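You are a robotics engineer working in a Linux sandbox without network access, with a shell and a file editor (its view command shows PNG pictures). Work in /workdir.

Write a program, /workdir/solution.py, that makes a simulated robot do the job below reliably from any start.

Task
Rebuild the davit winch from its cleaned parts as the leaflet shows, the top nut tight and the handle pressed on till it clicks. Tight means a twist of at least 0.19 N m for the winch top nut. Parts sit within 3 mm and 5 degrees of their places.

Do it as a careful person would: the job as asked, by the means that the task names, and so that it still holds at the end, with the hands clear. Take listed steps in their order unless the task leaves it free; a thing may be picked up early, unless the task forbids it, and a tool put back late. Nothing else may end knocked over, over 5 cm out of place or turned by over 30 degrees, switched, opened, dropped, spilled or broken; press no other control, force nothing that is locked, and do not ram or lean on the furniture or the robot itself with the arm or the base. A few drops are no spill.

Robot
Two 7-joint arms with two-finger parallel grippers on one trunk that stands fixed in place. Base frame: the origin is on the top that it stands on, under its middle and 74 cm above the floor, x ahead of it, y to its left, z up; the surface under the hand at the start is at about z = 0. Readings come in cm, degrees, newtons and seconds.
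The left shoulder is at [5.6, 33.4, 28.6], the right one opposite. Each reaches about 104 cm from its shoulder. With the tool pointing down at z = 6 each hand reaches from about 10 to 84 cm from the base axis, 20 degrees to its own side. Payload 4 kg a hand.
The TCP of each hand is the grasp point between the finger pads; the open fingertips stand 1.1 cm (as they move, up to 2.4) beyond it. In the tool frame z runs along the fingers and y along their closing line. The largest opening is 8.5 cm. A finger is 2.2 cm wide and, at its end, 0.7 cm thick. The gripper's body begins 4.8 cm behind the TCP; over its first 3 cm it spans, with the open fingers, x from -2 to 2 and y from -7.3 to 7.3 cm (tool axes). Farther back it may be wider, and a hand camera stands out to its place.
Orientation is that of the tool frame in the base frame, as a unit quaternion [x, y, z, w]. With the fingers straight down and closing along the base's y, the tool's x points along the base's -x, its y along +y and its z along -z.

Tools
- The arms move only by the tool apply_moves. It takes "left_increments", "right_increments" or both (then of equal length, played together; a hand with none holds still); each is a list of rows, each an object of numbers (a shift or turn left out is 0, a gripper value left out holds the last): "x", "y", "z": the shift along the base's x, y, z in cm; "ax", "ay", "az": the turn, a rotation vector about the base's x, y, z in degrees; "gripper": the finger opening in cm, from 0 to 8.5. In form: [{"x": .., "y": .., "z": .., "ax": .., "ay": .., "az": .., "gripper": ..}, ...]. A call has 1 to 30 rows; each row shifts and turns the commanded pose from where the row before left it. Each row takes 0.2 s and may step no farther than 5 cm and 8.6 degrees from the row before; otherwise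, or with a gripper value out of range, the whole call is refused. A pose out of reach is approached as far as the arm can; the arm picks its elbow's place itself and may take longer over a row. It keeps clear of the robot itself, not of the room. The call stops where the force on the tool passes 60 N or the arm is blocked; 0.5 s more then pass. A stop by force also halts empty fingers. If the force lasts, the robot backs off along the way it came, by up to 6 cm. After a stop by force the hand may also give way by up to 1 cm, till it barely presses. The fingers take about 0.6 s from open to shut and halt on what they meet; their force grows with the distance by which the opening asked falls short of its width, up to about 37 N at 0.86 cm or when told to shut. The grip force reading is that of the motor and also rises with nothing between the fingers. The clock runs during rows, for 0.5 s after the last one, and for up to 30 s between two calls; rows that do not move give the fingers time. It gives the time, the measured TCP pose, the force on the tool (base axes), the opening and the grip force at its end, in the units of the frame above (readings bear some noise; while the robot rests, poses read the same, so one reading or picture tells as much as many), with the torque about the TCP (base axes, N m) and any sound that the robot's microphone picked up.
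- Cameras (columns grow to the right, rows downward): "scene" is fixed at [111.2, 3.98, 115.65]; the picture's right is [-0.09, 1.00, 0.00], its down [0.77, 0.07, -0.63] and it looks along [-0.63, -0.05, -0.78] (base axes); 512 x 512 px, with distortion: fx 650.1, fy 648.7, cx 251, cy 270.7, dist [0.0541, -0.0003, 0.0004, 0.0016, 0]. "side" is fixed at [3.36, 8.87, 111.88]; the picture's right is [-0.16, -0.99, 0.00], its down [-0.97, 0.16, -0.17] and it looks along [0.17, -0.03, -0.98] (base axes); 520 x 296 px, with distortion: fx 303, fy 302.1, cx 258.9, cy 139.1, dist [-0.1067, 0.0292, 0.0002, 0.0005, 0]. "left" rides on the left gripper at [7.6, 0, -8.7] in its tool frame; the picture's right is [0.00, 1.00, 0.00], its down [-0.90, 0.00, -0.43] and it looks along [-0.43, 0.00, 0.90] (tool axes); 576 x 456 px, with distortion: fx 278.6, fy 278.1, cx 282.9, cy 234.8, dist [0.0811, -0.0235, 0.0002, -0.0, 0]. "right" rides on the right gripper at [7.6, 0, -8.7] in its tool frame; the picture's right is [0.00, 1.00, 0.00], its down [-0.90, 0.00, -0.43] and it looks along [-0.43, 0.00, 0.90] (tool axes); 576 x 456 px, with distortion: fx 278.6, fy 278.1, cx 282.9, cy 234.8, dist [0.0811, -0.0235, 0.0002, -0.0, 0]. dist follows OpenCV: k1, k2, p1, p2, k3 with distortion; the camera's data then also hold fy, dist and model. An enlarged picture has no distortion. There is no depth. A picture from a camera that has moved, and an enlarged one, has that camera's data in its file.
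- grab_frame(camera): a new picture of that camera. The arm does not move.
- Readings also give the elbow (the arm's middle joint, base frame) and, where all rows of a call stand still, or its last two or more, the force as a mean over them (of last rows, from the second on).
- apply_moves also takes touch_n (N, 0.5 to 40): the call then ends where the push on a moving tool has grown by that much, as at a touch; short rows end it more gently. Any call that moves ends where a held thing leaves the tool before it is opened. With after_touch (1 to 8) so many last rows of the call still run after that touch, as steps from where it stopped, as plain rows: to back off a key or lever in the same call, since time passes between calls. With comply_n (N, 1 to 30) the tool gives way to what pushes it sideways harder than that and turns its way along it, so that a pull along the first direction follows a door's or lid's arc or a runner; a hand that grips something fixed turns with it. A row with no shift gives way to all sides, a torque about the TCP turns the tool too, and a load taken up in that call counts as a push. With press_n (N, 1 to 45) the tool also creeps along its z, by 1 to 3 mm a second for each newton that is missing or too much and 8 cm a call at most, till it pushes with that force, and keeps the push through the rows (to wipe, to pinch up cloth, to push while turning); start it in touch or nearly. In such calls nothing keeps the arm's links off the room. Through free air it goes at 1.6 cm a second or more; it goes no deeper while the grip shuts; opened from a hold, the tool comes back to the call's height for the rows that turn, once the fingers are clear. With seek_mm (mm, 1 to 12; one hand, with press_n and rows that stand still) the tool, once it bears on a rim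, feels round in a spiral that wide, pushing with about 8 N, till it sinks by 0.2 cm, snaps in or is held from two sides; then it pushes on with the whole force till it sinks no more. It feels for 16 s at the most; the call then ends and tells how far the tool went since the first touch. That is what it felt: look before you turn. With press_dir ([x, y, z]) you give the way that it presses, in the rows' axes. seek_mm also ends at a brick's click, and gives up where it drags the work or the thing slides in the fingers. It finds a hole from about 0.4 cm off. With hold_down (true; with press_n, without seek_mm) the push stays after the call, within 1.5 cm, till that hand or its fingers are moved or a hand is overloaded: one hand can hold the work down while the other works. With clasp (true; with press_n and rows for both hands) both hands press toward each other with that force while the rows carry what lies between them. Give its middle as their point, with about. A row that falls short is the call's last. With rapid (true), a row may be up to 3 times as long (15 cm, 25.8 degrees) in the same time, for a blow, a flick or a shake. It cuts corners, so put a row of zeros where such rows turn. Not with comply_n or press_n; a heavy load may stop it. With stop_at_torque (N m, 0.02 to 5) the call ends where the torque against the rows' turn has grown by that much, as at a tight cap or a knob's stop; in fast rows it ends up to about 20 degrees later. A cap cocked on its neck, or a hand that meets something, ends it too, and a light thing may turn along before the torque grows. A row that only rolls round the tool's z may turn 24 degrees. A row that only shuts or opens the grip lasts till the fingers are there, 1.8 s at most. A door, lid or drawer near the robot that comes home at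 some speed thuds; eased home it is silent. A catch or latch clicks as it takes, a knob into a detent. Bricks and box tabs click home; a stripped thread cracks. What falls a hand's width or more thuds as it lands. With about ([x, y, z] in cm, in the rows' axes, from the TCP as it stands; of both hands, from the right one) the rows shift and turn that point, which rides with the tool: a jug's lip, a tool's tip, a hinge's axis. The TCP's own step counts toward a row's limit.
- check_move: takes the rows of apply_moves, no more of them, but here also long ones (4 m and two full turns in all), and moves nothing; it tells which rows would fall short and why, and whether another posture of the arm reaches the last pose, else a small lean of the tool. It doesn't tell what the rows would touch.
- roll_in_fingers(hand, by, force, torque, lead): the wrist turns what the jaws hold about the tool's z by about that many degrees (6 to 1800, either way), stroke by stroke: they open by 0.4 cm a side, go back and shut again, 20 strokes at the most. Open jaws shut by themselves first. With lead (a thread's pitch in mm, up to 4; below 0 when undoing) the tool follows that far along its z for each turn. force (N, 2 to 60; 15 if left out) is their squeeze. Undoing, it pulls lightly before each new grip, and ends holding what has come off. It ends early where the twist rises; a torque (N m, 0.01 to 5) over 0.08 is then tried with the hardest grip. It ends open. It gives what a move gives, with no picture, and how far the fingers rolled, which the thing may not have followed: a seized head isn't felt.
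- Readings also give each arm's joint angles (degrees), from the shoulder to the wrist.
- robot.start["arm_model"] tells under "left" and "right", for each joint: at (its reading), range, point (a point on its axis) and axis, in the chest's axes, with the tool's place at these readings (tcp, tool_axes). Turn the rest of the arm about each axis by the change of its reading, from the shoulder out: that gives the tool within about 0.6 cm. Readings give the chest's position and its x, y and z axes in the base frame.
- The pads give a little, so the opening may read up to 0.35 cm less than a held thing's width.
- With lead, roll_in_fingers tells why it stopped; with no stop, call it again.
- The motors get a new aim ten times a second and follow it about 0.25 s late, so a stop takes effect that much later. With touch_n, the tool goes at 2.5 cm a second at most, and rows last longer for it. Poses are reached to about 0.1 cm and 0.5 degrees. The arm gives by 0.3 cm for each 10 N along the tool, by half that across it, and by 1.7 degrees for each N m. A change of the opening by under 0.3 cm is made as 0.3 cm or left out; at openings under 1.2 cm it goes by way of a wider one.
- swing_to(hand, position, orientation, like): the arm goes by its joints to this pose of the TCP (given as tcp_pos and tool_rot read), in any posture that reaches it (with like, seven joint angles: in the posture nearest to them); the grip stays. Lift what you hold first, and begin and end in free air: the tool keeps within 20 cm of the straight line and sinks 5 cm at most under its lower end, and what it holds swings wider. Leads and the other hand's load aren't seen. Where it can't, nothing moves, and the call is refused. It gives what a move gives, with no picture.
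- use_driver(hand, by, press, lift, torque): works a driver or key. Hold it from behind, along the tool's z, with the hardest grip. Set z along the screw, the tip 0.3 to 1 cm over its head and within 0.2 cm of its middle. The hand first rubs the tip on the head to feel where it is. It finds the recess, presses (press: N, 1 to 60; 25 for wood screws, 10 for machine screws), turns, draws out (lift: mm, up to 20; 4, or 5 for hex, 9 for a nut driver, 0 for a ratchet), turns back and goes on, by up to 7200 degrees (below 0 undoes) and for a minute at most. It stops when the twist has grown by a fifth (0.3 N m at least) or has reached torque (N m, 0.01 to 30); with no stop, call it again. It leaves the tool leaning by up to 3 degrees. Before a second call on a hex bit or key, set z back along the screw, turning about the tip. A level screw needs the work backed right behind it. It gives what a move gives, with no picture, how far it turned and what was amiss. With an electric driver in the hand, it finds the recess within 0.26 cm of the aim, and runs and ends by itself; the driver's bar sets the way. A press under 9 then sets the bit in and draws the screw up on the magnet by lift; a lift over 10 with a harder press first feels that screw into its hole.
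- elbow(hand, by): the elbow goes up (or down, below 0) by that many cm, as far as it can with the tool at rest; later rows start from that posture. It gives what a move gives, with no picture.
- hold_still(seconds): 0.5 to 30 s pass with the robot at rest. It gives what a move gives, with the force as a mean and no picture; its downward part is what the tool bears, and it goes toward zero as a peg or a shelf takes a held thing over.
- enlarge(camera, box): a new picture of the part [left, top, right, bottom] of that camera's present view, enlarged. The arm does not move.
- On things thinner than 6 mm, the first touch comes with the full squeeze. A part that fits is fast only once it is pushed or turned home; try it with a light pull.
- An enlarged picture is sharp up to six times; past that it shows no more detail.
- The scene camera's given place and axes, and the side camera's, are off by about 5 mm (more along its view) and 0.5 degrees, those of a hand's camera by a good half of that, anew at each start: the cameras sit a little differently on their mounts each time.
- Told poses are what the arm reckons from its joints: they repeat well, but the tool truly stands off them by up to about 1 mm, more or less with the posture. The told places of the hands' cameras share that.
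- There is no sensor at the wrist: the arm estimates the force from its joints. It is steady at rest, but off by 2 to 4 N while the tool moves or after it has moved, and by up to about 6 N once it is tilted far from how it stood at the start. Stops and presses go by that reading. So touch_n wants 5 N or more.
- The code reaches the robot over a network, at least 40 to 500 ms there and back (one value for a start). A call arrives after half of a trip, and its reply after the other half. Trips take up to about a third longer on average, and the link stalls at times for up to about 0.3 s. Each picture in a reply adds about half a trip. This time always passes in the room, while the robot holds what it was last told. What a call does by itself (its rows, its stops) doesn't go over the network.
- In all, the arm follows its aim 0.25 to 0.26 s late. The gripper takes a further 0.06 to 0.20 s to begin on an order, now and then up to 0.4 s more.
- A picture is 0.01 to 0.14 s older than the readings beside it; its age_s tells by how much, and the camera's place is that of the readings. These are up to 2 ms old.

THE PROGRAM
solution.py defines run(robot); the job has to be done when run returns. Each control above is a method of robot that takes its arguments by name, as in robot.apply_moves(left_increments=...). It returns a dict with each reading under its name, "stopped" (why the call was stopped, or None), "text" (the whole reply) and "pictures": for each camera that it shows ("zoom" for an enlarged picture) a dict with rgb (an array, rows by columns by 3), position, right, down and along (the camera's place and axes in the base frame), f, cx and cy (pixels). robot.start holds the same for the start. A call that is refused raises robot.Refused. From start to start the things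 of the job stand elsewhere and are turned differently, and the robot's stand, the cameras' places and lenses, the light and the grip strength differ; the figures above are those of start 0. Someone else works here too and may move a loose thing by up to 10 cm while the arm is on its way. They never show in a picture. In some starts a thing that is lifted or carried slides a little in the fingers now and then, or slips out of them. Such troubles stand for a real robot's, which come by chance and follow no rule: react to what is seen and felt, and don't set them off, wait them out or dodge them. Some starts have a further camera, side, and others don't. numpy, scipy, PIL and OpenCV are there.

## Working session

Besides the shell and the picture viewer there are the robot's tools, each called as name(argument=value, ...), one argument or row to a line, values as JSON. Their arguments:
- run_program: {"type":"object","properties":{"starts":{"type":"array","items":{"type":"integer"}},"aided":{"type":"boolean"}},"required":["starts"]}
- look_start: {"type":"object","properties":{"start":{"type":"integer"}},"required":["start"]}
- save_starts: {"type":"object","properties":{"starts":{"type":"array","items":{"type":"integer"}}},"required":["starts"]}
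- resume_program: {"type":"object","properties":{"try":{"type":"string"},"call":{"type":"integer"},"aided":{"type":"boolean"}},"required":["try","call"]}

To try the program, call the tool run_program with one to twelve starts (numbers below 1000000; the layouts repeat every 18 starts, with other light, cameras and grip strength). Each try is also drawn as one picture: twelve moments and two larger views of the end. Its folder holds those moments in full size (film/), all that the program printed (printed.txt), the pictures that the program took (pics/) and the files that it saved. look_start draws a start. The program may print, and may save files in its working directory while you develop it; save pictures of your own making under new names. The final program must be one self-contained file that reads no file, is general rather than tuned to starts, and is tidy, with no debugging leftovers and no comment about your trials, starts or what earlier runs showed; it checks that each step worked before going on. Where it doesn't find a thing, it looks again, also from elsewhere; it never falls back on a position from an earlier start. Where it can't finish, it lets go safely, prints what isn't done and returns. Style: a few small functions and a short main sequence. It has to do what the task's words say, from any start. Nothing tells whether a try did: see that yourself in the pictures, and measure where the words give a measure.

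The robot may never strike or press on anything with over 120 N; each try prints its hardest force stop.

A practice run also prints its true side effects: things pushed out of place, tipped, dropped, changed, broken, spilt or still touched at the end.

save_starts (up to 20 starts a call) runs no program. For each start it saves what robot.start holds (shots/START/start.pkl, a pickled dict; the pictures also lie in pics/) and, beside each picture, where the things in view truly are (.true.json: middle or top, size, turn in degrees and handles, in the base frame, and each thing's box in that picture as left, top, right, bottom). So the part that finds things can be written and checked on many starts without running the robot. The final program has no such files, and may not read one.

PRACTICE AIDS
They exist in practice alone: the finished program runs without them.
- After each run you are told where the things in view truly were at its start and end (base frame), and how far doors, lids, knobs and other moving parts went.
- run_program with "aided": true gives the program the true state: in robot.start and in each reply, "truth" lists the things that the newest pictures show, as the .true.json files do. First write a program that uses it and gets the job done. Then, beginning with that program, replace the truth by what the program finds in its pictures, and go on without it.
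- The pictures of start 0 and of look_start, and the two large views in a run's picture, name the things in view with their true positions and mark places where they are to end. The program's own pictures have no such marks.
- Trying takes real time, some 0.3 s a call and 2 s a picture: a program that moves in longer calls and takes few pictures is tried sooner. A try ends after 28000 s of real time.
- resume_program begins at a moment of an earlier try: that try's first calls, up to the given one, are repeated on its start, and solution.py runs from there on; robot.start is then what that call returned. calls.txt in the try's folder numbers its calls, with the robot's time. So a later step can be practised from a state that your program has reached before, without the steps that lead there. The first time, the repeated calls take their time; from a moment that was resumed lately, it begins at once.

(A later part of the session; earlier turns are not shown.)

```bash
cd /workdir && ls && wc -l src/* dev/* && cat src/10_poses.py src/20_shapes.py src/25_kinds.py
```

```text
__pycache__
dev
pics
runs
shots
solution.py
src
start0
tmp
   75 src/10_poses.py
  168 src/20_shapes.py
   60 src/25_kinds.py
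  184 src/30_views.py
  172 src/40_arms.py
   48 src/45_bench.py
  128 src/48_find.py
  103 src/50_plan.py
  149 src/60_handling.py
   51 dev/base0.py
    4 dev/build.sh
   97 dev/meas.py
   38 dev/off.py
   19 dev/rec.py
   19 dev/t_exp.py
   82 dev/t_phys.py
   18 dev/t_survey.py
   31 dev/truth.py
 1446 total
"""Rebuild the davit winch in the order of its leaflet.

Every part is found and measured by fitting its edges to pictures of the hand
cameras, which are first calibrated on the pedestal. Lengths are in cm, angles in
degrees and poses are 4 x 4 matrices. A part's origin is the foot of its bore.
"""
from dataclasses import dataclass
from functools import cached_property
from itertools import product

import cv2
import numpy as np
from numpy.linalg import inv, norm
from scipy.optimize import least_squares
from scipy.spatial import cKDTree
from scipy.spatial.transform import Rotation


class Trouble(Exception):
    """A step did not work out."""


# ---------------------------------------------------------------- poses

def shift(x=0.0, y=0.0, z=0.0):
    pose = np.eye(4)
    pose[:3, 3] = x, y, z
    return pose


def turn(x=0.0, y=0.0, z=0.0):
    """The turn by a rotation vector."""
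    pose = np.eye(4)
    pose[:3, :3] = cv2.Rodrigues(np.radians([x, y, z]))[0]
    return pose


def apply(pose, points):
    return np.asarray(points, float) @ pose[:3, :3].T + pose[:3, 3]


def difference(start, end):
    """The shift and the rotation vector that lead from one pose to another."""
    spin = Rotation.from_matrix(end[:3, :3] @ start[:3, :3].T).as_rotvec(degrees=True)
    return np.r_[end[:3, 3] - start[:3, 3], spin]


def nudge(pose, step):
    """The pose after a shift and a turn about its own origin, both in base axes."""
    moved = turn(*step[3:]) @ pose
    moved[:3, 3] = pose[:3, 3] + step[:3]
    return moved


def at_height(pose, z):
    return shift(z=z - pose[2, 3]) @ pose


def lean_of(pose):
    return np.degrees(np.arccos(np.clip(pose[2, 2], -1, 1)))


def yaw_of(pose):
    return np.degrees(np.arctan2(-pose[0, 1], pose[1, 1]))


def wrap(angle):
    return (angle + 180) % 360 - 180


def pointing(yaw, tilt):
    """The tool pointing down, its body tilted toward yaw with the camera uppermost."""
    return turn(z=yaw) @ turn(y=tilt + 180)


# ---------------------------------------------------------------- shapes

def circle(radius, z, at=(0, 0), sides=48):
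    angles = np.arange(sides) * 2 * np.pi / sides
    return np.c_[at[0] + radius * np.cos(angles), at[1] + radius * np.sin(angles), np.full(sides, z)]


def polar(radius, angle):
    return radius * np.array([np.cos(np.radians(angle)), np.sin(np.radians(angle))])


def rod(*profile, at=(0, 0), sides=48):
    """A turned body from (radius, z) pairs, as convex solids given by two outlines each."""
    loops = [circle(radius, z, at, sides) for radius, z in profile]
    return list(zip(loops, loops[1:]))


def slab(outline, low, high, pose=np.eye(4)):
    return [tuple(apply(pose, [(x, y, z) for x, y in outline]) for z in (low, high))]


def box(xs, ys, zs, pose=np.eye(4)):
    (x0, x1), (y0, y1) = sorted(xs), sorted(ys)
    return slab([(x0, y0), (x1, y0), (x1, y1), (x0, y1)], *zs, pose)


def beads(starts, ends, spacing):
    """Evenly spread points on segments, with their directions, segment numbers and true spacing."""
    lengths = norm(ends - starts, axis=1)
    marks = np.r_[0, np.cumsum(lengths)]
    count = max(10, int(marks[-1] / spacing))
    along = (np.arange(count) + 0.5) * marks[-1] / count
    index = np.searchsorted(marks, along) - 1
    directions = (ends - starts)[index] / lengths[index, None]
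    return starts[index] + directions * (along - marks[index])[:, None], directions, index, marks[-1] / count


class Shape:
    """Convex solids with bores, and the edges that they show to a camera.

    A bore is (x, y, radius). Marks are further closed outlines to look for, and faint ones
    those that show less well. Of a plain shape's outlines only these two sorts count.
    """

    def __init__(self, solids, bores=(), marks=(), faint=(), plain=False, spacing=0.14):
        self.solids, self.bores = solids, bores
        self.corners = np.vstack([loop for solid in solids for loop in solid])
        self.size = np.ptp(self.corners, axis=0)
        self.middle = self.corners.min(0) + self.size / 2
        loops = [(loop, 1.0) for loop in marks] + [(loop, 0.5) for loop in faint]
        planes, edges = [], []
        for low, high in solids:
            sides = np.cross(np.roll(low, -1, 0) - low, high - low)
            normals = np.vstack([sides / norm(sides, axis=1)[:, None], (0, 0, -1), (0, 0, 1)])
            planes.append(np.c_[normals, -(normals * np.vstack([low, low[0], high[0]])).sum(1)])
            points, directions, index, gap = beads(low, high, 2 * spacing)
            edges.append((points, directions, normals[index], normals[(index - 1) % len(low)], 0.5 * gap))
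            for loop, weight in ((high, 1.0), (low, 0.5)):
                if not plain and not any(loop is known for known, _ in loops):
                    loops.append((loop, weight))
        for loop, weight in loops:
            points, directions, _, gap = beads(loop, np.roll(loop, -1, 0), spacing)
            edges.append((points, directions, directions, -directions, weight * gap))
        self.planes = np.vstack(planes)
        self.firsts = np.cumsum([0] + [len(group) for group in planes[:-1]])
        self.points, self.directions, *self.faces = (np.vstack([e[i] for e in edges]) for i in range(4))
        self.weights = np.concatenate([np.full(len(e[0]), e[4]) for e in edges])
        self.sharp = (self.faces[0] * self.faces[1]).sum(1) < 0.8
        self.cloud = self.points[np.unique(np.round(self.points / 0.3), axis=0, return_index=True)[1]]

    def hides(self, points, eye):
        """Which points the shape hides from the eye, all in its own frame."""
        rays = eye - points
        gap = -(points @ self.planes[:, :3].T + self.planes[:, 3] + 0.012)
        slope = rays @ self.planes[:, :3].T
        reach = gap / np.where(abs(slope) < 1e-9, 1e-9, slope)
        enter = np.maximum.reduceat(np.where(slope < 0, reach, 0), self.firsts, axis=1).clip(0, 1)
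        leave = np.minimum.reduceat(np.where(slope >= 0, reach, 1), self.firsts, axis=1).clip(0, 1)
        hit = enter < leave
        ends = [points[:, None, :2] + t[..., None] * rays[:, None, :2] for t in (enter, leave)]
        for x, y, radius in self.bores:
            hit &= np.maximum(*(norm(end - (x, y), axis=2) for end in ends)) > radius + 0.01
        return hit.any(1)

    def edges(self, eye):
        """The edge points seen from the eye, with their directions and the lengths that they count for."""
        rays = (eye - self.points) / norm(eye - self.points, axis=1)[:, None]
        facing = [(rays * face).sum(1) > 0 for face in self.faces]
        breadth = 1 - (rays * self.directions).sum(1) ** 2
        index = np.flatnonzero((self.sharp | (facing[0] != facing[1])) & (breadth > 0.05))
        index = index[~self.hides(self.points[index], eye)]
        return self.points[index], self.directions[index], (self.weights * breadth)[index]


def tube(radius, height, bore, mouth=None):
    mouth = mouth or bore
    rims = [circle(mouth, height)] + ([circle(bore, height + bore - mouth)] if mouth > bore + 0.07 else [])
    return Shape(rod((radius, 0), (radius, height)), [(0, 0, mouth)], rims, [circle(bore, 0)])


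def gear(tips, roots, bore, count, height=1.4):
    flanks = (roots, -0.325), (tips, -0.145), (tips, 0.145), (roots, 0.325)
    teeth = [slab([polar(radius, (k + part) * 360 / count) for radius, part in flanks], 0, height)[0] for k in range(count)]
    low, high = map(np.vstack, zip(*teeth))
    return Shape(rod((roots, 0), (roots, height), sides=24) + teeth, [(0, 0, bore)],
                 [high, circle(bore, height)], [low, circle(bore, 0)], True, 0.1)


PIN_RING = 3.25
PAWL_SEATS = [turn(z=48 + 120 * k) @ shift(3.39, 0, 0.4) @ turn(z=102.3) for k in range(3)]


def pedestal_shape():
    solids = box((-7.5, 7.5), (-7.5, 7.5), (0, 0.83))
    solids += rod((6.17, 0.83), (6.17, 1.37)) + rod((5.46, 1.37), (5.46, 1.97))
    solids += rod((1.2, 1.97), (1.2, 12.33), (1.06, 12.48)) + rod((0.9, 12.48), (0.9, 14.15), (0.78, 14.3))
    solids += rod((0.655, 14.3), (0.655, 15.65), (0.524, 15.8), sides=8)
    for k in range(3):
        solids += rod((0.4, 1.97), (0.4, 4.12), (0.27, 4.27), at=polar(PIN_RING, 120 * k), sides=24)
    bolts = [circle(0.255, 1.62, polar(5.865, 30 + 60 * k)) for k in range(6)]
    return Shape(solids, marks=bolts, spacing=0.25)


def carrier_shape():
    solids = rod((4.49, 0), (4.49, 0.4)) + rod((1.76, 0.4), (1.76, 1.85))
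    for seat in PAWL_SEATS:
        solids += rod((0.25, 0.4), (0.25, 1.45), (0.12, 1.6), at=seat[:2, 3], sides=16)
        solids += [rib for side in (1, -1) for rib in box((0.74, 1.57), (0.58 * side, 0.76 * side), (0, 0.39), seat)]
    holes = [(*polar(PIN_RING, 120 * k), 0.44) for k in range(3)]
    rims = [circle(1.34, 1.85), circle(1.24, 1.75)] + [circle(r, 0.4, (x, y)) for x, y, r in holes] * 2
    return Shape(solids, [(0, 0, 1.34)] + holes, rims, spacing=0.2)


def pawl_shape():
    outline = [(1.85, 0.275)] + [polar(0.575, angle) for angle in np.linspace(80, 280, 17)] + [(1.85, -0.275)]
    return Shape(slab(outline, 0, 1.4), [(0, 0, 0.283)], [circle(0.283, 1.4)] * 2, [circle(0.283, 0)], spacing=0.1)


def drum_shape():
    solids = rod((5.3, 0), (5.3, 3.2), (4.9, 4.3), (2.4, 5.6), (2.4, 9.3), (2.92, 9.7), (2.92, 10.3), (2.75, 10.46))
    marks = [circle(1.81, 10.46), circle(2.75, 10.46), circle(2.92, 10.3)]
    return Shape(solids, [(0, 0, 1.81)], marks, [circle(5.3, 0), circle(5.2, 3.6)], True, 0.25)


def handle_shape():
    solids = rod((1.29, 0), (1.29, 1.73)) + slab([(1, -0.8), (14, -0.61), (14, 0.61), (1, 0.8)], 0.6, 1.4)
    solids += rod((1.28, 0.3), (1.28, 1.5), at=(15, 0)) + rod((1.22, 1.5), (1.25, 6.8), (0.95, 7.4), at=(15, 0))
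    return Shape(solids, [(0, 0, 0.66)], [circle(0.675, 1.76, sides=8)] * 2, spacing=0.2)


def finger_reach(opening):
    """How far the fingertips stand beyond the TCP."""
    return np.sqrt(5.7 ** 2 - (opening / 2 - 0.6) ** 2) - 3.3


def finger_boxes(opening):
    half, tip = opening / 2, finger_reach(opening)
    links = [(1.1, 0, 0.7, 3.75, 0), (0.75, 0.7, 1.35, 4, 0.6), (1.45, 0, 3.2, 5.6, 3.75), (2, 0, 3.9, 7.5, 5.2)]
    return [((-x, x), (side * (half + inner), side * min(half + outer, 7.3)), (tip - back, tip - front))
            for x, inner, outer, back, front in links for side in (1, -1)]


HAND_BOXES = [((-2, 2), (-7.3, 7.3), (-9.8, -4.8)), ((-3.8, 3.8), (-4.6, 4.6), (-14, -9.8)),
              ((-4.6, 4.6), (-4.6, 4.6), (-30, -14)), ((-5.8, -3.2), (-1.7, 1.7), (-12, -8.2)),
              ((6.4, 10.3), (-2, 2), (-12.3, -8.2)), ((3.7, 7), (-1, 1), (-13, -10)),
              ((3.7, 8), (-4.6, 4.6), (-17, -13.8))]


# ---------------------------------------------------------------- parts

@dataclass(eq=False)
class Kind:
    """A sort of part, the same after a turn by its period (0 if round), which may also lie in other ways.

    It is gripped across its width with the lowest point of the pads at the grip point,
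    at one of the tilts, and at one of the yaws or at any.
    """
    name: str
    shape: Shape
    period: float
    lying: tuple
    width: float = 0.0
    grip: tuple = (0, 0, 0.25)
    tilts: tuple = (0, 38, 45, 52, 60)
    yaws: tuple = ()


def on_side(*rolls):
    return [turn(x=90) @ turn(z=roll) for roll in rolls]


PEDESTAL = Kind("pedestal", pedestal_shape(), 90, ())
LARGE_GEAR = Kind("large gear", gear(2.05, 1.835, 1.228, 25), 14.4, on_side(0, 7.2), 3.9)
SMALL_GEAR = Kind("small gear", gear(1.34, 1.13, 0.428, 16), 22.5, on_side(0, 11.25), 2.45)
CARRIER = Kind("carrier", carrier_shape(), 120, (), 3.52, (0, 0, 0.65))
PAWL = Kind("pawl", pawl_shape(), 360, on_side(-9.4), 2.45, (0.64, 0, 0.25), yaws=(90, 270))
BEARING = Kind("bearing", tube(1.76, 2.6, 1.235, 1.29), 0, on_side(0), 3.52, (0, 0, 0.8))
SPACER = Kind("spacer", tube(1.685, 1.6, 1.235, 1.336), 0, on_side(0), 3.37, (0, 0, 0.3))
DRUM = Kind("drum", drum_shape(), 0, (), 5.8, (0, 0, 8.8), (0,))
PLATE = Kind("top plate", tube(2.6, 0.4, 0.94, 1.04), 0, (), 5.2, (0, 0, -0.1), (0,))
NUT = Kind("top nut", tube(1.72, 1.2, 0.93), 0, on_side(0), 3.44, (0, 0, 0.3), (0,))
HANDLE = Kind("handle", handle_shape(), 360, (turn(x=90), turn(x=-90)), 2.58, (0, 0, 0.2), (0,), (0, 180))
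SMALL_KINDS = LARGE_GEAR, SMALL_GEAR, PAWL, BEARING, SPACER, NUT
BIG_KINDS = DRUM, HANDLE, CARRIER, PLATE

# The leaflet's steps: the part, its seat on the pedestal, and the top of the pin or shaft that it goes over.
# The small gears are turned so that they mesh with the large one.
STEPS = [(LARGE_GEAR, shift(z=1.97), 15.8),
         *[(SMALL_GEAR, shift(*polar(PIN_RING, angle), 1.97) @ turn(z=11.25 + angle * 41 / 16), 4.27) for angle in (0, 120, 240)],
         (CARRIER, shift(z=3.37), 15.8),
         *[(PAWL, shift(z=3.37) @ seat, 4.97) for seat in PAWL_SEATS],
         (BEARING, shift(z=5.22), 15.8), (SPACER, shift(z=7.82), 15.8), (BEARING, shift(z=9.42), 15.8),
         (DRUM, shift(z=1.97), 15.8), (PLATE, shift(z=12.48), 15.8), (NUT, shift(z=12.88), 15.8),
         (HANDLE, shift(z=14.3) @ turn(z=-90), 15.8)]


@dataclass(eq=False)
class Part:
    kind: Kind
    pose: np.ndarray
    support: float = 0.0
    seated: bool = False

    @property
    def middle(self):
        return apply(self.pose, self.kind.shape.middle)
```

```bash
cd /workdir && cat src/30_views.py src/40_arms.py
```

```text
# ---------------------------------------------------------------- pictures

MARGIN = 185


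def grain(colours):
    """The edges of an image as complex numbers: twice their normal's angle, and a size that tends to 1."""
    slope = cv2.Sobel(colours, -1, 0, 1) / 4 + 1j * cv2.Sobel(colours, -1, 1, 0) / 4
    floor = 6 + 0.08 * colours.mean(2)
    return (slope ** 2).sum(2) / ((abs(slope) ** 2).sum(2) + floor ** 2)


class View:
    """An enlarged picture of a hand camera, with the shapes that stand in its way."""

    def __init__(self, arm, picture):
        self.arm = arm
        self.image = cv2.GaussianBlur(picture["rgb"].astype(np.float32), (0, 0), 0.8)
        self.size = np.array(self.image.shape[1::-1])
        self.focal, self.centre = picture["f"], np.array([picture["cx"], picture["cy"]])
        self.told = shift(*picture["position"])
        axes = np.array([picture["right"], picture["down"], picture["along"]])
        self.told[:3, :3] = Rotation.from_matrix(axes.T).as_matrix()
        fingers = Shape([solid for spans in finger_boxes(arm.opening) for solid in box(*spans)], spacing=5)
        self.screens = [(fingers, arm.pose)]
        self.cover([])

    @property
    def camera(self):
        return self.told @ self.arm.mount

    @property
    def eye(self):
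        return self.camera[:3, 3]

    def project(self, points):
        local = apply(inv(self.camera), points)
        return local[..., :2] / local[..., 2:].clip(1) * self.focal + self.centre

    def ground(self, pixel, z):
        """The point at that height which a pixel shows."""
        ray = self.camera[:3, :3] @ np.r_[(pixel - self.centre) / self.focal, 1]
        return self.eye + ray * (z - self.eye[2]) / min(ray[2], -0.1)

    def pixel(self, point):
        """The size of a pixel at that point."""
        return apply(inv(self.camera), point)[2] / self.focal

    def shows(self, points):
        pixels = self.project(points)
        seen = ((pixels > 3) & (pixels < self.size - 4)).all(1)
        for shape, pose in self.screens:
            seen &= ~shape.hides(apply(inv(pose), points), apply(inv(pose), self.eye))
        return seen

    def sample(self, pixels):
        return cv2.remap(self.image, pixels.astype(np.float32), None, cv2.INTER_LINEAR, borderMode=cv2.BORDER_REPLICATE)

    def cover(self, things):
        """Leave these placed shapes out of all searching."""
        free = np.ones(self.size[::-1], np.uint8)
        for shape, pose in things:
            for solid in shape.solids:
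                cv2.fillConvexPoly(free, cv2.convexHull(self.project(apply(pose, np.vstack(solid))).astype(np.int32)), 0)
        self.free, self.maps = cv2.erode(free, np.ones((9, 9)), borderValue=0), {}

    @cached_property
    def grid(self):
        """The x and y of the cells of a map of the tray's plane that covers the picture."""
        corners = np.array([self.ground(self.size * corner, TRAY_TOP)[:2] for corner in product((0, 1), repeat=2)])
        middle = self.ground(self.size / 2, TRAY_TOP)
        cell = np.clip(1.5 * self.pixel(middle), 0.06, 0.15)
        low, high = np.maximum(corners.min(0), middle[:2] - 250 * cell), np.minimum(corners.max(0), middle[:2] + 250 * cell)
        return np.stack(np.meshgrid(*map(np.arange, low, high, (cell, cell)), indexing="ij"), axis=2)

    def edge_map(self, z, slant):
        """How clearly an edge runs at that slant through each cell, if it lies at that height."""
        if z not in self.maps:
            pixels = self.project(np.dstack([self.grid, np.full(self.grid.shape[:2], z)]))
            free = cv2.remap(self.free, pixels.astype(np.float32), None, cv2.INTER_NEAREST)
            self.maps[z] = free * grain(cv2.GaussianBlur(self.sample(pixels), (0, 0), 0.5))
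        if (z, slant) not in self.maps:
            match = (-self.maps[z] * np.exp(-2j * np.radians(slant))).real.clip(0).astype(np.float32) ** 2
            self.maps[z, slant] = np.pad(cv2.GaussianBlur(match, (0, 0), 0.6), MARGIN)
        return self.maps[z, slant]

    def edges_near(self, points, directions, spread):
        """Across each projected edge: its normal, the nearest step in colour, and how clear that is."""
        pixels = self.project(points)
        along = self.project(points + 0.01 * directions) - pixels
        along /= norm(along, axis=1)[:, None] + 1e-9
        across = along[:, ::-1] * (1, -1)
        offsets = np.arange(-np.ceil(3 * spread) - 2, np.ceil(3 * spread) + 2.1, 0.5)
        line = pixels[:, None] + offsets[:, None] * across[:, None]
        left, middle, right = (self.sample(line + k * along[:, None]) for k in (-1, 0, 1))
        colours = (left + middle + right) / 3
        steps = norm(colours[:, 4:] - colours[:, :-4], axis=2)
        before, step, after = steps[:, :-2], steps[:, 1:-1], steps[:, 2:]
        peak = (step > before) & (step >= after)
        places = offsets[3:-3] + 0.25 * peak * (before - after) / np.minimum(before + after - 2 * step, -1e-6)
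        floor = np.hypot(5 + 0.06 * colours.mean(2), 1.5 * norm(left - right, axis=2))[:, 3:-3]
        clear = peak * step ** 2 / (step ** 2 + floor ** 2) * np.exp(-0.5 * (places / spread) ** 2)
        best = np.arange(len(points)), clear.argmax(1)
        return across, pixels + across * places[best][:, None], clear[best]


def visible_edges(view, shape, pose):
    """The shape's edges in the picture, in its own frame, and their share of all its edges."""
    points, directions, weights = shape.edges(apply(inv(pose), view.eye))
    seen = view.shows(apply(pose, points))
    return points[seen], directions[seen], weights[seen], weights[seen].sum() / weights.sum()


def support(view, shape, pose):
    """How well the picture bears out the shape's edges in all directions, from 0 to 1, and their length."""
    points, directions, weights, share = visible_edges(view, shape, pose)
    if share < 0.1:
        return 0.0, 0.0
    spread = max(1.0, 0.025 / view.pixel(pose[:3, 3]))
    across, _, clear = view.edges_near(apply(pose, points), directions @ pose[:3, :3].T, spread)
    mean = np.average(clear, weights=weights)
    bias = abs(np.average((clear - mean) * (across @ (1, 1j)) ** 2, weights=weights))
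    return (mean - bias) * min(1, share / 0.4), weights.sum()


def fit(view, shape, guess, slack, reach=0.15):
    """The pose that lays the shape's edges on the picture's.

    Slack tells how far off the guess may be sideways, in height, in lean and in yaw,
    and reach how far from it the edges are looked for.
    """
    pose, slack = guess, np.array(slack, float)[[0, 0, 1, 2, 2, 3]]
    widest = max(2.0, reach / view.pixel(guess[:3, 3]))
    for number, spread in enumerate(np.geomspace(widest, 1.0, 7)):
        if number % 3 == 0:
            points, directions, weights, share = visible_edges(view, shape, pose)
        if share < 0.1:
            break
        across, targets, clear = view.edges_near(apply(pose, points), directions @ pose[:3, :3].T, spread)
        for _ in range(3):
            misses = [((view.project(apply(nudge(pose, step), points)) - targets) * across).sum(1)
                      for step in np.vstack([np.zeros(6), 1e-3 * np.eye(6)])]
            slopes = (np.array(misses[1:]) - misses[0]) / 1e-3
            trust = 7 * weights * clear / (spread ** 2 + 4 * misses[0] ** 2)
            normal = (slopes * trust) @ slopes.T + np.diag(slack ** -2)
            pull = (slopes * trust) @ misses[0] + difference(guess, pose) / slack ** 2
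            pose = nudge(pose, -np.linalg.solve(normal, pull))
    return pose


def search(view, shape, rest, period, level):
    """The two likeliest poses, with their scores, of a shape that rests in this way on that level."""
    corners = apply(rest, shape.corners)
    low, high = corners.min(0), corners.max(0)
    rest = shift(*-(low + high)[:2] / 2, level - low[2]) @ rest
    points, directions, weights = shape.edges(apply(inv(rest), (0, 0, 300)))
    picks = np.searchsorted(np.cumsum(weights), (np.arange(100) + 0.5) / 100 * weights.sum())
    points, directions = apply(rest, points[picks]), directions[picks] @ rest[:2, :3].T @ (1, 1j)
    (rows, columns, _), cell = view.grid.shape, view.grid[1, 0, 0] - view.grid[0, 0, 0]
    turns = np.exp(2j * np.radians(np.arange(0, 180, 15))).astype(np.complex64)
    best, best_yaw = np.zeros((2, rows, columns), np.float32)
    for yaw in np.arange(0, period, min(period / 3, 10, 500 * cell / norm((high - low)[:2]))) if period else [0]:
        slants = np.round((np.angle(directions, deg=True) + yaw) / 15).astype(int) % 12
        sums = np.zeros((12, rows, columns), np.float32)
        for (x, y, z), slant in zip(apply(turn(z=yaw), points), slants):
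            i, j = MARGIN + round(x / cell), MARGIN + round(y / cell)
            sums[slant] += view.edge_map(round(z / 0.4) * 0.4, 15 * slant)[i:i + rows, j:j + columns]
        score = (sums.sum(0) - abs(np.tensordot(turns - turns[slants].mean(), sums, 1))) / 100
        best_yaw[score > best], best = yaw, np.maximum(best, score)
    peaks = np.argwhere((best >= cv2.dilate(best, np.ones((19, 19)))) & (best > 0))
    peaks = sorted(map(tuple, peaks), key=best.__getitem__)[-2:]
    return [(best[peak], shift(*view.grid[peak]) @ turn(z=best_yaw[peak]) @ rest) for peak in peaks]


def busiest(view):
    """The pixel round which the most edges run in all directions, and their share of its surroundings."""
    edges = grain(view.image)
    edges *= abs(edges) ** 2 * view.free
    spread = 0.8 / view.pixel(view.ground(view.size / 2, TRAY_TOP))
    total, real, imaginary = (cv2.GaussianBlur(part, (0, 0), spread) for part in (abs(edges), edges.real, edges.imag))
    _, share, _, pixel = cv2.minMaxLoc((total - np.hypot(real, imaginary)) * view.free)
    return np.array(pixel), share


# ---------------------------------------------------------------- arms

CAMERA = np.array([7.6, 0, -8.7])
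CAMERA_AXES = np.array([[0, 1, 0], [-0.903, 0, -0.43], [-0.43, 0, 0.903]])
CARRY = 22.0


class Arm:
    """One arm with its gripper and camera."""

    def __init__(self, robot, name):
        self.robot, self.name, self.side = robot, name, 1 if name == "left" else -1
        model = robot.start["arm_model"][name]
        joints = np.array(model["point"]) + robot.start["chest position"]
        self.shoulder = np.r_[joints[0, :2], joints[1, 2]]
        self.links = norm(joints[3] - joints[1]), norm(joints[5] - joints[3])
        self.wrist = norm(np.subtract(model["tcp"], model["point"][5]))
        self.lens = robot.start["pictures"][name]
        self.mount, self.load = np.eye(4), None
        self.read(robot.start)

    def read(self, reply):
        self.reply = reply
        self.pose = shift(*reply[self.name + "_tcp_pos"])
        self.pose[:3, :3] = Rotation.from_quat(reply[self.name + "_tool_rot"]).as_matrix()
        self.opening = reply[self.name + "_opening"]
        self.force = np.array(reply[self.name + "_contact_force"])
        self.joints = np.array(reply[self.name + "_joint angles"])

    def posture(self, *tools):
        """The strain of the easiest elbow place for all these tool poses, and the first one's joints."""
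        upper, fore = self.links
        swivels = np.radians(np.arange(-60, 61, 15))[:, None]
        strain, sets = abs(swivels[:, 0]) * 0.5, []
        for tool in tools:
            span = tool[:3, 3] - self.wrist * tool[:3, 2] - self.shoulder
            length = norm(span)
            if not upper - fore < length < upper + fore:
                return np.inf, None
            bend = np.degrees(np.arccos((length ** 2 - upper ** 2 - fore ** 2) / (2 * upper * fore)))
            rise = np.arccos((upper ** 2 + length ** 2 - fore ** 2) / (2 * upper * length))
            ahead = span / length
            up = np.array([0, 0, 1]) - ahead[2] * ahead + (1e-6, 0, 0)
            out = (np.cos(swivels) * up + np.sin(swivels) * np.cross(up, ahead)) / norm(up)
            axis, bone = np.cross(out, ahead), np.cos(rise) * ahead + np.sin(rise) * out
            frame = np.stack([np.cross(axis, bone), axis, bone], axis=2)
            hand = (frame @ turn(y=bend)[:3, :3]).transpose(0, 2, 1) @ (tool @ turn(z=180))[:3, :3]
            joints = np.c_[euler(frame, 2, 90), np.full(len(frame), bend), euler(hand, 0, 125)]
            joints *= (-self.side, 1, self.side, 1, self.side, 1, self.side)
            room = np.array([175, 126, 175, 145, 175, 117, 175]) - abs(joints)
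            room[:, 3] = 2 * np.minimum(room[:, 3], bend - 15)
            jump = abs(joints - sets[0]).max(1) if sets else 0
            strain = strain + (np.maximum(0, 1 - room / 30) ** 2).sum(1) * 2 + np.maximum(0, 1 - abs(joints[:, 5]) / 25)
            strain[(room.min(1) < 4) | (jump > 150)] = np.inf
            sets.append(joints)
        return strain.min(), sets[0][strain.argmin()]

    def rows(self, poses, step):
        rows, start = [], self.pose
        for pose in poses:
            way = difference(start, pose)
            count = int(max(norm(way[:3]) / step, norm(way[3:]) / 8.4)) + 1
            rows += [dict(zip(("x", "y", "z", "ax", "ay", "az"), (way / count).tolist()))] * count
            start = pose
        return rows

    def play(self, rows, **options):
        self.read(self.robot.apply_moves(**{self.name + "_increments": rows}, **options))
        log('    play', self.name, len(rows), options, self.reply['t'], self.pose[:3, 3], self.force, self.opening, self.reply['stopped'])  # DEV
        if self.load and self.opening < self.load.kind.width - 0.5:
            raise Trouble(f"the {self.load.kind.name} is not in the fingers")

    def move(self, *poses, step=4.5, **options):
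        """Go straight through the poses; tell whether the last one was reached."""
        rows = self.rows(poses, step)
        for first in range(0, len(rows), 30):
            self.play(rows[first:first + 30], **options)
            if self.reply["stopped"]:
                return False
        miss = difference(self.pose, poses[-1])
        return norm(miss[:3]) < 0.7 and norm(miss[3:]) < 2.5

    def settle(self, pose):
        """Go to a pose close by as exactly as the arm can."""
        for _ in range(4):
            self.move(pose, step=1.5)
            miss = difference(self.pose, pose)
            if norm(miss[:2]) < 0.05 and norm(miss[3:]) < 0.5:
                break

    def grip(self, opening):
        self.play([{"gripper": min(opening, 8.5)}])

    def rise(self, height=CARRY):
        if self.pose[2, 3] < height - 1:
            self.move(at_height(self.pose, height))

    def wound_yaw(self, tool, last_joint):
        """The tool's yaw, counted in the turn that this angle of the last joint stands for."""
        span = tool[:2, 3] - self.wrist * tool[:2, 2] - self.shoulder[:2]
        rough = np.degrees(np.arctan2(span[1], span[0])) + self.side * (180 - last_joint)
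        return rough + wrap(yaw_of(tool) - rough)

    def route(self, goal, joints):
        """Poses from here to the goal: up, across and down. Long turns are made upright, in the open."""
        yaws = self.wound_yaw(self.pose, self.joints[6]), self.wound_yaw(goal, joints[6])
        start, end = (at_height(tool, max(tool[2, 3], CARRY)) for tool in (self.pose, goal))
        if abs(yaws[1] - yaws[0]) < 50:
            return [start, end, goal]
        middle = np.array([35, 16 * self.side, 50])
        places = [middle + np.clip(tool[:3, 3] - middle, (-9, -28, -28), (9, 28, 0)) for tool in (start, end)]
        turning = np.linspace(*np.c_[places, yaws], int(abs(yaws[1] - yaws[0]) / 40) + 2)
        return [start, *[shift(x, y, z) @ pointing(yaw, 0) for x, y, z, yaw in turning], end, goal]

    def travel(self, goal, *onward):
        """Go to a pose above the work, in a posture from which the onward poses can be reached."""
        strain, joints = self.posture(goal, *onward)
        if strain == np.inf:
            raise Trouble("a pose is out of reach")
        if self.move(*self.route(goal, joints)) and self.can_follow(*onward):
            return
        log('SWING', self.name, goal[:3, 3], self.joints, joints)  # DEV
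        if self.reply["stopped"]:
            raise Trouble("the arm met something on its way")
        self.rise(CARRY + 6)
        high = at_height(goal, max(goal[2, 3], CARRY + 6))
        try:
            self.read(self.robot.swing_to(hand=self.name, position=high[:3, 3].tolist(), like=joints.tolist(),
                                          orientation=Rotation.from_matrix(high[:3, :3]).as_quat().tolist()))
        except self.robot.Refused:
            raise Trouble("the arm cannot swing there") from None
        if not (self.move(goal) and self.can_follow(*onward)):
            raise Trouble("the arm does not get there")

    def park(self):
        spot = shift(34, 50 * self.side, 42) @ pointing(150 * self.side, 0)
        if norm(difference(self.pose, spot)) > 5:
            self.travel(spot)

    def can_follow(self, *poses):
        return not poses or "fall short" not in self.robot.check_move(
            **{self.name + "_increments": self.rows(poses, 30)[:30]})["text"]

    def rest(self):
        self.read(self.robot.hold_still(seconds=0.5))

    def look(self, point, width):
        """An enlarged picture of about that width around the point."""
        x, y, depth = CAMERA_AXES @ (apply(inv(self.pose), point) - CAMERA)
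        lens, ray = self.lens, np.array([x, y]) / depth
        stretch = 1 + lens["dist"][0] * (ray @ ray) + lens["dist"][1] * (ray @ ray) ** 2
        size = np.array(lens["rgb"].shape[1::-1], float)
        half = size / 2 * np.clip(width / depth * lens["f"] / size[0], 1 / 6, 1)
        middle = np.clip(ray * stretch * lens["f"] + (lens["cx"], lens["cy"]), half, size - half)
        reply = self.robot.enlarge(camera=self.name, box=[*(middle - half).tolist(), *(middle + half).tolist()])
        return View(self, reply["pictures"]["zoom"])


def euler(frames, which, limit):
    """Angles about z, y and z, on the branch that keeps one of them within the limit."""
    angles = np.degrees(np.c_[np.arctan2(frames[:, 1, 2], frames[:, 0, 2]), np.arccos(frames[:, 2, 2].clip(-1, 1)),
                              np.arctan2(frames[:, 2, 1], -frames[:, 2, 0])])
    return np.where(abs(angles[:, [which]]) > limit, wrap(angles * (1, -1, 1) + (180, 0, 180)), angles)


def viewpoint(point, distance, yaw, tilt, inward=5):
    """The tool pose that shows the point at that distance, so many degrees inward of the tool's z."""
    tool = pointing(yaw, tilt)
    ray = np.array([-np.sin(np.radians(inward)), 0, np.cos(np.radians(inward))])
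    return shift(*(point - tool[:3, :3] @ (CAMERA + distance * ray))) @ tool
```

```bash
cd /workdir && cat src/45_bench.py src/48_find.py src/50_plan.py
```

```text
# ---------------------------------------------------------------- the bench

TRAY_TOP = 1.2
TRAY_RIM = Shape([solid for side in (1, -1) for solid in box((16.6 * side, 17.4 * side), (-40, 40), (-1.2, 0.6))
                  + box((-17.4, 17.4), (39.15 * side, 40 * side), (-1.2, 0.6))], spacing=0.3)
PLATE_STAND = Shape(rod((1.7, 0), (1.7, 0.9), at=(10, -32)) + rod((0.6, 0.9), (0.6, 2), at=(10, -32)))
LEAFLET = Shape([solid for z in range(0, 30, 3) for solid in box((0, 0.1), (-21, 21), (z, z + 3))], plain=True,
                marks=[np.array([(0, -21, 0), (0, 21, 0), (0, 21, 29.7), (0, -21, 29.7)])], spacing=0.5)
POST = Shape(rod(*[(5, z) for z in range(0, 31, 3)], sides=24), spacing=1)


class Bench:
    """The arms, and all that is known of the things on the table."""

    def __init__(self, robot):
        self.robot, self.arms = robot, [Arm(robot, "left"), Arm(robot, "right")]
        self.arm, self.base, self.parts = None, None, []
        self.fixtures = [(POST, np.eye(4))] + [(POST, shift(*arm.shoulder[:2])) for arm in self.arms]

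    def floor(self, points):
        """The height of the table, the tray, the plate's stand or the pedestal under these points."""
        x, y, _ = apply(inv(self.base), points).T
        levels = [(np.hypot(x, y) < 5.46, 3.17), (np.maximum(abs(x), abs(y)) < 7.5, 2.03),
                  (np.hypot(x - 10, y + 32) < 1.7, 2.1), ((abs(x) < 17) & (abs(y) < 39.6), TRAY_TOP)]
        return np.select(*zip(*levels), 0.0)[()]

    def things(self, without=None):
        """The shapes and poses of everything but that part."""
        return [(PEDESTAL.shape, self.base), (TRAY_RIM, self.base), *self.fixtures,
                *[(part.kind.shape, part.pose) for part in self.parts if part is not without]]

    def cloud(self, without):
        return np.vstack([apply(pose, shape.cloud) for shape, pose in self.things(without) + [(PLATE_STAND, self.base)]])

    def loose(self, kind):
        return sorted((part for part in self.parts if part.kind is kind and not part.seated), key=lambda part: -part.support)

    def lacks(self, kind):
        return sum(step[0] is kind for step in STEPS) > sum(part.kind is kind for part in self.parts)

    def use(self, arm):
        """Move the other arm out of this one's way."""
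        if arm is not self.arm:
            self.arms[arm is self.arms[0]].park()
            self.arm = arm
        return arm


# ---------------------------------------------------------------- finding

SURE = 0.4


def spot_pedestal(view):
    """The pedestal's pose in this picture alone."""
    shape = PEDESTAL.shape
    for _, guess in search(view, shape, np.eye(4), 90, TRAY_TOP)[::-1]:
        pose = fit(view, shape, guess, (1, 1, 2, 3), 0.3)
        pose = max((pose @ turn(z=yaw) for yaw in range(0, 360, 90)), key=lambda pose: support(view, shape, pose))
        log('pedestal', difference(np.eye(4), pose), support(view, shape, pose))  # DEV
        if support(view, shape, pose)[0] > SURE:
            return pose
    raise Trouble("the pedestal is not to be seen")


def calibrate(bench, arm):
    """Work out from three views of the pedestal where it stands, and how this camera sits on its hand."""
    middle, views = bench.base[:3, 3] + (0, 0, 5), []
    for yaw, tilt in (90, 30), (180, 0), (270, 0):
        bench.use(arm).travel(viewpoint(middle, 29, yaw * arm.side, tilt, 22))
        arm.rest()
        views.append(arm.look(middle, 22))
    poses = [spot_pedestal(view) for view in views]
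    marks = [(6, 0, 1), (-6, 0, 1), (0, 6, 1), (0, -6, 1), (0, 0, 15)]
    pixels = [view.project(apply(pose, marks)) for view, pose in zip(views, poses)]

    def misses(values):
        arm.mount = nudge(np.eye(4), values[:6])
        bench.base = shift(*values[6:8], TRAY_TOP) @ turn(z=values[8])
        return np.r_[np.ravel([view.project(apply(bench.base, marks)) for view in views]) - np.ravel(pixels), values[:6]]

    if abs(misses(least_squares(misses, np.r_[np.zeros(6), poses[0][:2, 3], yaw_of(poses[0])]).x)).max() > 4:
        raise Trouble("the views of the pedestal disagree")
    log('calib', arm.name, difference(np.eye(4), arm.mount), difference(np.eye(4), bench.base))  # DEV


def find_leaflet(bench, view):
    """Note where the leaflet stands behind the tray, so as to keep clear of it."""
    poses = [fit(view, LEAFLET, bench.base @ shift(18.55, y, -TRAY_TOP) @ turn(y=27), (1, 0.05, 1, 2), 0.7)
             for y in np.arange(-25, 25, 1.0)]
    bench.fixtures.append((LEAFLET, max(poses, key=lambda pose: support(view, LEAFLET, pose))))
    log('leaflet', bench.fixtures[-1][1][:3, 3], np.sort([support(view, LEAFLET, pose)[0] for pose in poses])[-8:])  # DEV


def get_bearings(bench):
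    """Find the pedestal and the leaflet, and calibrate both cameras."""
    arm = bench.use(bench.arms[1])
    for y, yaw in (0, -180), (-15, -150), (15, -210), (0, -120):
        try:
            point = np.array([42, y, TRAY_TOP])
            arm.travel(viewpoint(point, 45, yaw, 5))
            wide = arm.look(point, 75)
            bench.base = spot_pedestal(arm.look(point - (7, 0, 0), 50))
            calibrate(bench, arm)
            calibrate(bench, bench.arms[0])
            return find_leaflet(bench, wide)
        except Trouble:
            bench.use(arm)
    raise Trouble("the pedestal was not found")


def sighting(view, kind, guess, slack, reach):
    """The part fitted near the guess, after the length of edge that it explains."""
    pose = fit(view, kind.shape, guess, slack, reach)
    quality, length = support(view, kind.shape, pose)
    return (quality - 0.2) * length, Part(kind, pose, quality)


def identify(bench, view, point, kinds, known=None):
    """The part of these kinds that best explains a picture round the point, or None."""
    view.cover(bench.things(known))
    level, flat = bench.floor(point), []
    guesses = [(score, kind, pose) for kind in kinds
               for rest, period in [(np.eye(4), kind.period)] + [(rest, 360) for rest in kind.lying]
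               for score, pose in search(view, kind.shape, rest, period, level)]
    for _, kind, pose in sorted(guesses, key=lambda guess: guess[0])[-8:]:
        middle = apply(pose, kind.shape.middle)
        lowered = view.ground(view.project(middle), middle[2] + bench.floor(middle) - level)
        flat.append(sighting(view, kind, shift(*(lowered - middle)) @ pose, (1, 0.02, 0.3, 10), 0.15))
    flat = sorted(flat, key=lambda found: found[0])[-3:]
    starts = [(part.kind, shift(*part.middle) @ turn(*lean) @ shift(*-part.middle) @ part.pose)
              for _, part in flat for lean in ((0, 0), (16, 0), (-16, 0), (0, 16), (0, -16))]
    starts += [(known.kind, known.pose)] if known else []
    leaning = [sighting(view, kind, pose, (1, 0.5, 15, 10), 0.2) for kind, pose in starts]
    _, part = max(flat + [(0.85 * evidence, part) for evidence, part in leaning], key=lambda found: found[0], default=(0, None))
    log_found(bench, view, point, flat, leaning, part)  # DEV
    return part if part and part.support > SURE else None


def scan(bench, arm, view, least):
    """Bring what is known of the loose parts in this picture up to date."""
    for part in [part for part in bench.parts if not part.seated and view.shows(part.middle[None])[0]]:
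        if sighting(view, part.kind, part.pose, (0.2, 0.1, 1, 5), 0.1)[1].support < 0.25:
            bench.parts.remove(part)
    for kind in filter(bench.lacks, BIG_KINDS):
        view.cover(bench.things())
        guesses = [guess for rest, period in [(np.eye(4), kind.period)] + [(rest, 360) for rest in kind.lying]
                   for guess in search(view, kind.shape, rest, period, TRAY_TOP)]
        score, pose = max(guesses, key=lambda guess: guess[0], default=(0, None))
        if score > 1.5 * least:
            point = apply(pose, kind.shape.middle)
            bench.parts += filter(None, [identify(bench, arm.look(point, max(kind.shape.size) + 8), point, [kind])])
    tried = []
    while len(tried) < 14 and any(map(bench.lacks, SMALL_KINDS)):
        view.cover(bench.things() + tried)
        pixel, share = busiest(view)
        if share < least:
            break
        point = view.ground(pixel, TRAY_TOP + 1)
        bench.parts += filter(None, [identify(bench, arm.look(point, 11), point, SMALL_KINDS)])
        tried.append((SMALL_GEAR.shape, shift(*point[:2], TRAY_TOP)))


def survey(bench, wanted, near, least=0.1, yaw=180):
    """Look over the table, beginning near that point, until no part of the wanted kinds is lacking."""
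    cells = [(apply(bench.base, (x, y, 0)), tilt) for x, tilt in ((9, 5), (-15, -10)) for y in (31, 0, -31)]
    for point, tilt in sorted(cells, key=lambda cell: norm(cell[0] - near)):
        if not any(map(bench.lacks, wanted)):
            break
        across = point[1] - bench.base[1, 3]
        arm = bench.use(bench.arm if abs(across) < 15 else bench.arms[int(across < 0)])
        arm.travel(viewpoint(point, 40, yaw * arm.side, tilt))
        arm.rest()
        scan(bench, arm, arm.look(point, 41), least)


# ---------------------------------------------------------------- planning

PLAY, STEEPEST = 0.9, 63


def grasp_of(point, width, yaw, tilt):
    """The tool's pose that has the lowest point of the pads at this point when they hold that width."""
    tool = pointing(yaw, tilt)
    return shift(*(point - tool[:3, :3] @ (-1.1 * np.sign(tilt), 0, finger_reach(width)))) @ tool


def grasps(bench, part):
    """The ways to hold a part: one of its equal poses, and the tool's pose in that frame."""
    kind = part.kind
    if lean_of(part.pose) < 45:
        yaws = kind.yaws or np.arange(0, 360, kind.period if 0 < kind.period < 30 else 15)
        return [(part.pose, grasp_of(kind.grip, kind.width, yaw, tilt)) for yaw in yaws for tilt in kind.tilts]
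    flipped = part.pose @ shift(z=kind.shape.size[2]) @ turn(x=180)
    point = np.array((15, 0, 3.5) if kind is HANDLE else kind.grip) - (0, 0, 0.15)
    depth = min(0.4, part.middle[2] - bench.floor(part.middle) - 0.53)
    return [(pose, grasp_of(point - depth * pose[2, :3], kind.width, np.angle(pose[2, :2] @ (1, 1j), deg=True), 80))
            for pose in ([part.pose] if kind is HANDLE else [part.pose, flipped])]


def placing(kind, target, grasp):
    """The tool's pose that sets a part on the target; one that is held from its side comes down on an edge."""
    tool = target @ grasp
    if tool[2, 2] < -np.cos(np.radians(STEEPEST)):
        return tool
    tool = shift(*tool[:3, 3]) @ pointing(yaw_of(tool), STEEPEST)
    return shift(z=target[2, 3] - apply(tool @ inv(grasp), kind.shape.corners)[:, 2].min()) @ tool


def crowding(bench, tool, width, cloud):
    """How near the hand comes to other things while its fingers close on that width; infinite if it hits them."""
    spans = np.sort([*finger_boxes(width), *finger_boxes(width + PLAY), *HAND_BOXES], axis=2)
    fingers = np.arange(len(spans)) < len(spans) - len(HAND_BOXES)
    corners = apply(tool, [corner for span in spans for corner in product(*span)])
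    heights = (corners[:, 2] - bench.floor(corners)).reshape(-1, 8).min(1)
    near = apply(inv(tool), cloud)
    near = near[((near > spans[..., 0].min(0) - 2) & (near < spans[..., 1].max(0) + 2)).all(1), None]
    outside = np.maximum(spans[..., 0] - near, near - spans[..., 1]).clip(0)
    gaps = np.minimum(np.sqrt((outside ** 2).sum(2).min(0, initial=99)), heights + 0.1)
    tight, close = gaps[fingers].min(), gaps[~fingers].min()
    if tight < 0.1 or close < 0.4:
        return np.inf
    return 4 * max(0, 1 - tight / 0.6) ** 2 + 3 * max(0, 1 - close / 2) ** 2


@dataclass
class Plan:
    cost: float
    arm: Arm
    part: Part
    pick: np.ndarray
    place: np.ndarray


def plan(bench, part, targets, pose=None):
    """The easiest way to move a part, from where it is or from that pose, to one of the targets; or None."""
    kind, cloud, known = part.kind, bench.cloud(part), {}
    turns = np.arange(0, 360, kind.period or 15)

    def effort(arm, tool, grasp):
        key = arm, *tool.round(2).ravel()
        if key not in known:
            known[key] = arm.posture(tool, at_height(tool, max(CARRY, tool[2, 3] + 8)))[0]
            if known[key] < np.inf:
                own = apply(inv(grasp), kind.shape.cloud)
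                own = apply(tool, own[abs(own[:, 1]) > kind.width / 2 + 0.25])
                known[key] += crowding(bench, tool, kind.width, np.vstack([cloud, own]))
        return known[key]

    picks = [(effort(arm, start @ grasp, grasp) + 1 + grasp[2, 2] + 0.5 * (arm is not bench.arm), arm, start @ grasp, grasp)
             for arm in bench.arms for start, grasp in grasps(bench, part if pose is None else Part(kind, pose))]
    best = Plan(np.inf, None, part, None, None)
    for cost, arm, pick, grasp in sorted(picks, key=lambda option: option[0]):
        if cost >= best.cost:
            break
        for target, yaw in product(targets, turns):
            place = placing(kind, target @ turn(z=yaw), grasp)
            total = cost + effort(arm, place, grasp) + abs(wrap(yaw_of(place) - yaw_of(pick))) / 360
            if total < best.cost:
                best = Plan(total, arm, part, pick, place)
    return best if best.arm else None


def plan_aside(bench, part, seat):
    """A way to move a part to a free place on the tray from which it can be taken to its seat; or None."""
    kind, others = part.kind, cKDTree(bench.cloud(part)[:, :2])
    spots = [bench.base @ shift(x, y) for x in range(-12, 13, 4) for y in range(-34, 35, 4)]
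    spots.sort(key=lambda spot: 0.04 * norm(spot[:3, 3] - part.middle) - min(7, others.query(spot[:2, 3])[0]))
    plans = []
    for spot in spots[:16]:
        poses = [spot @ turn(z=yaw) @ shift(*-kind.shape.middle[:2]) for yaw in np.arange(0, kind.period or 1, 30)]
        poses = [pose for pose in poses if others.query(apply(pose, kind.shape.cloud)[:, :2])[0].min() > 1.5
                 and plan(bench, part, [seat], pose)]
        plans += filter(None, [plan(bench, part, poses)])
        if len(plans) == 3:
            break
    return min(plans, key=lambda way: way.cost, default=None)
```

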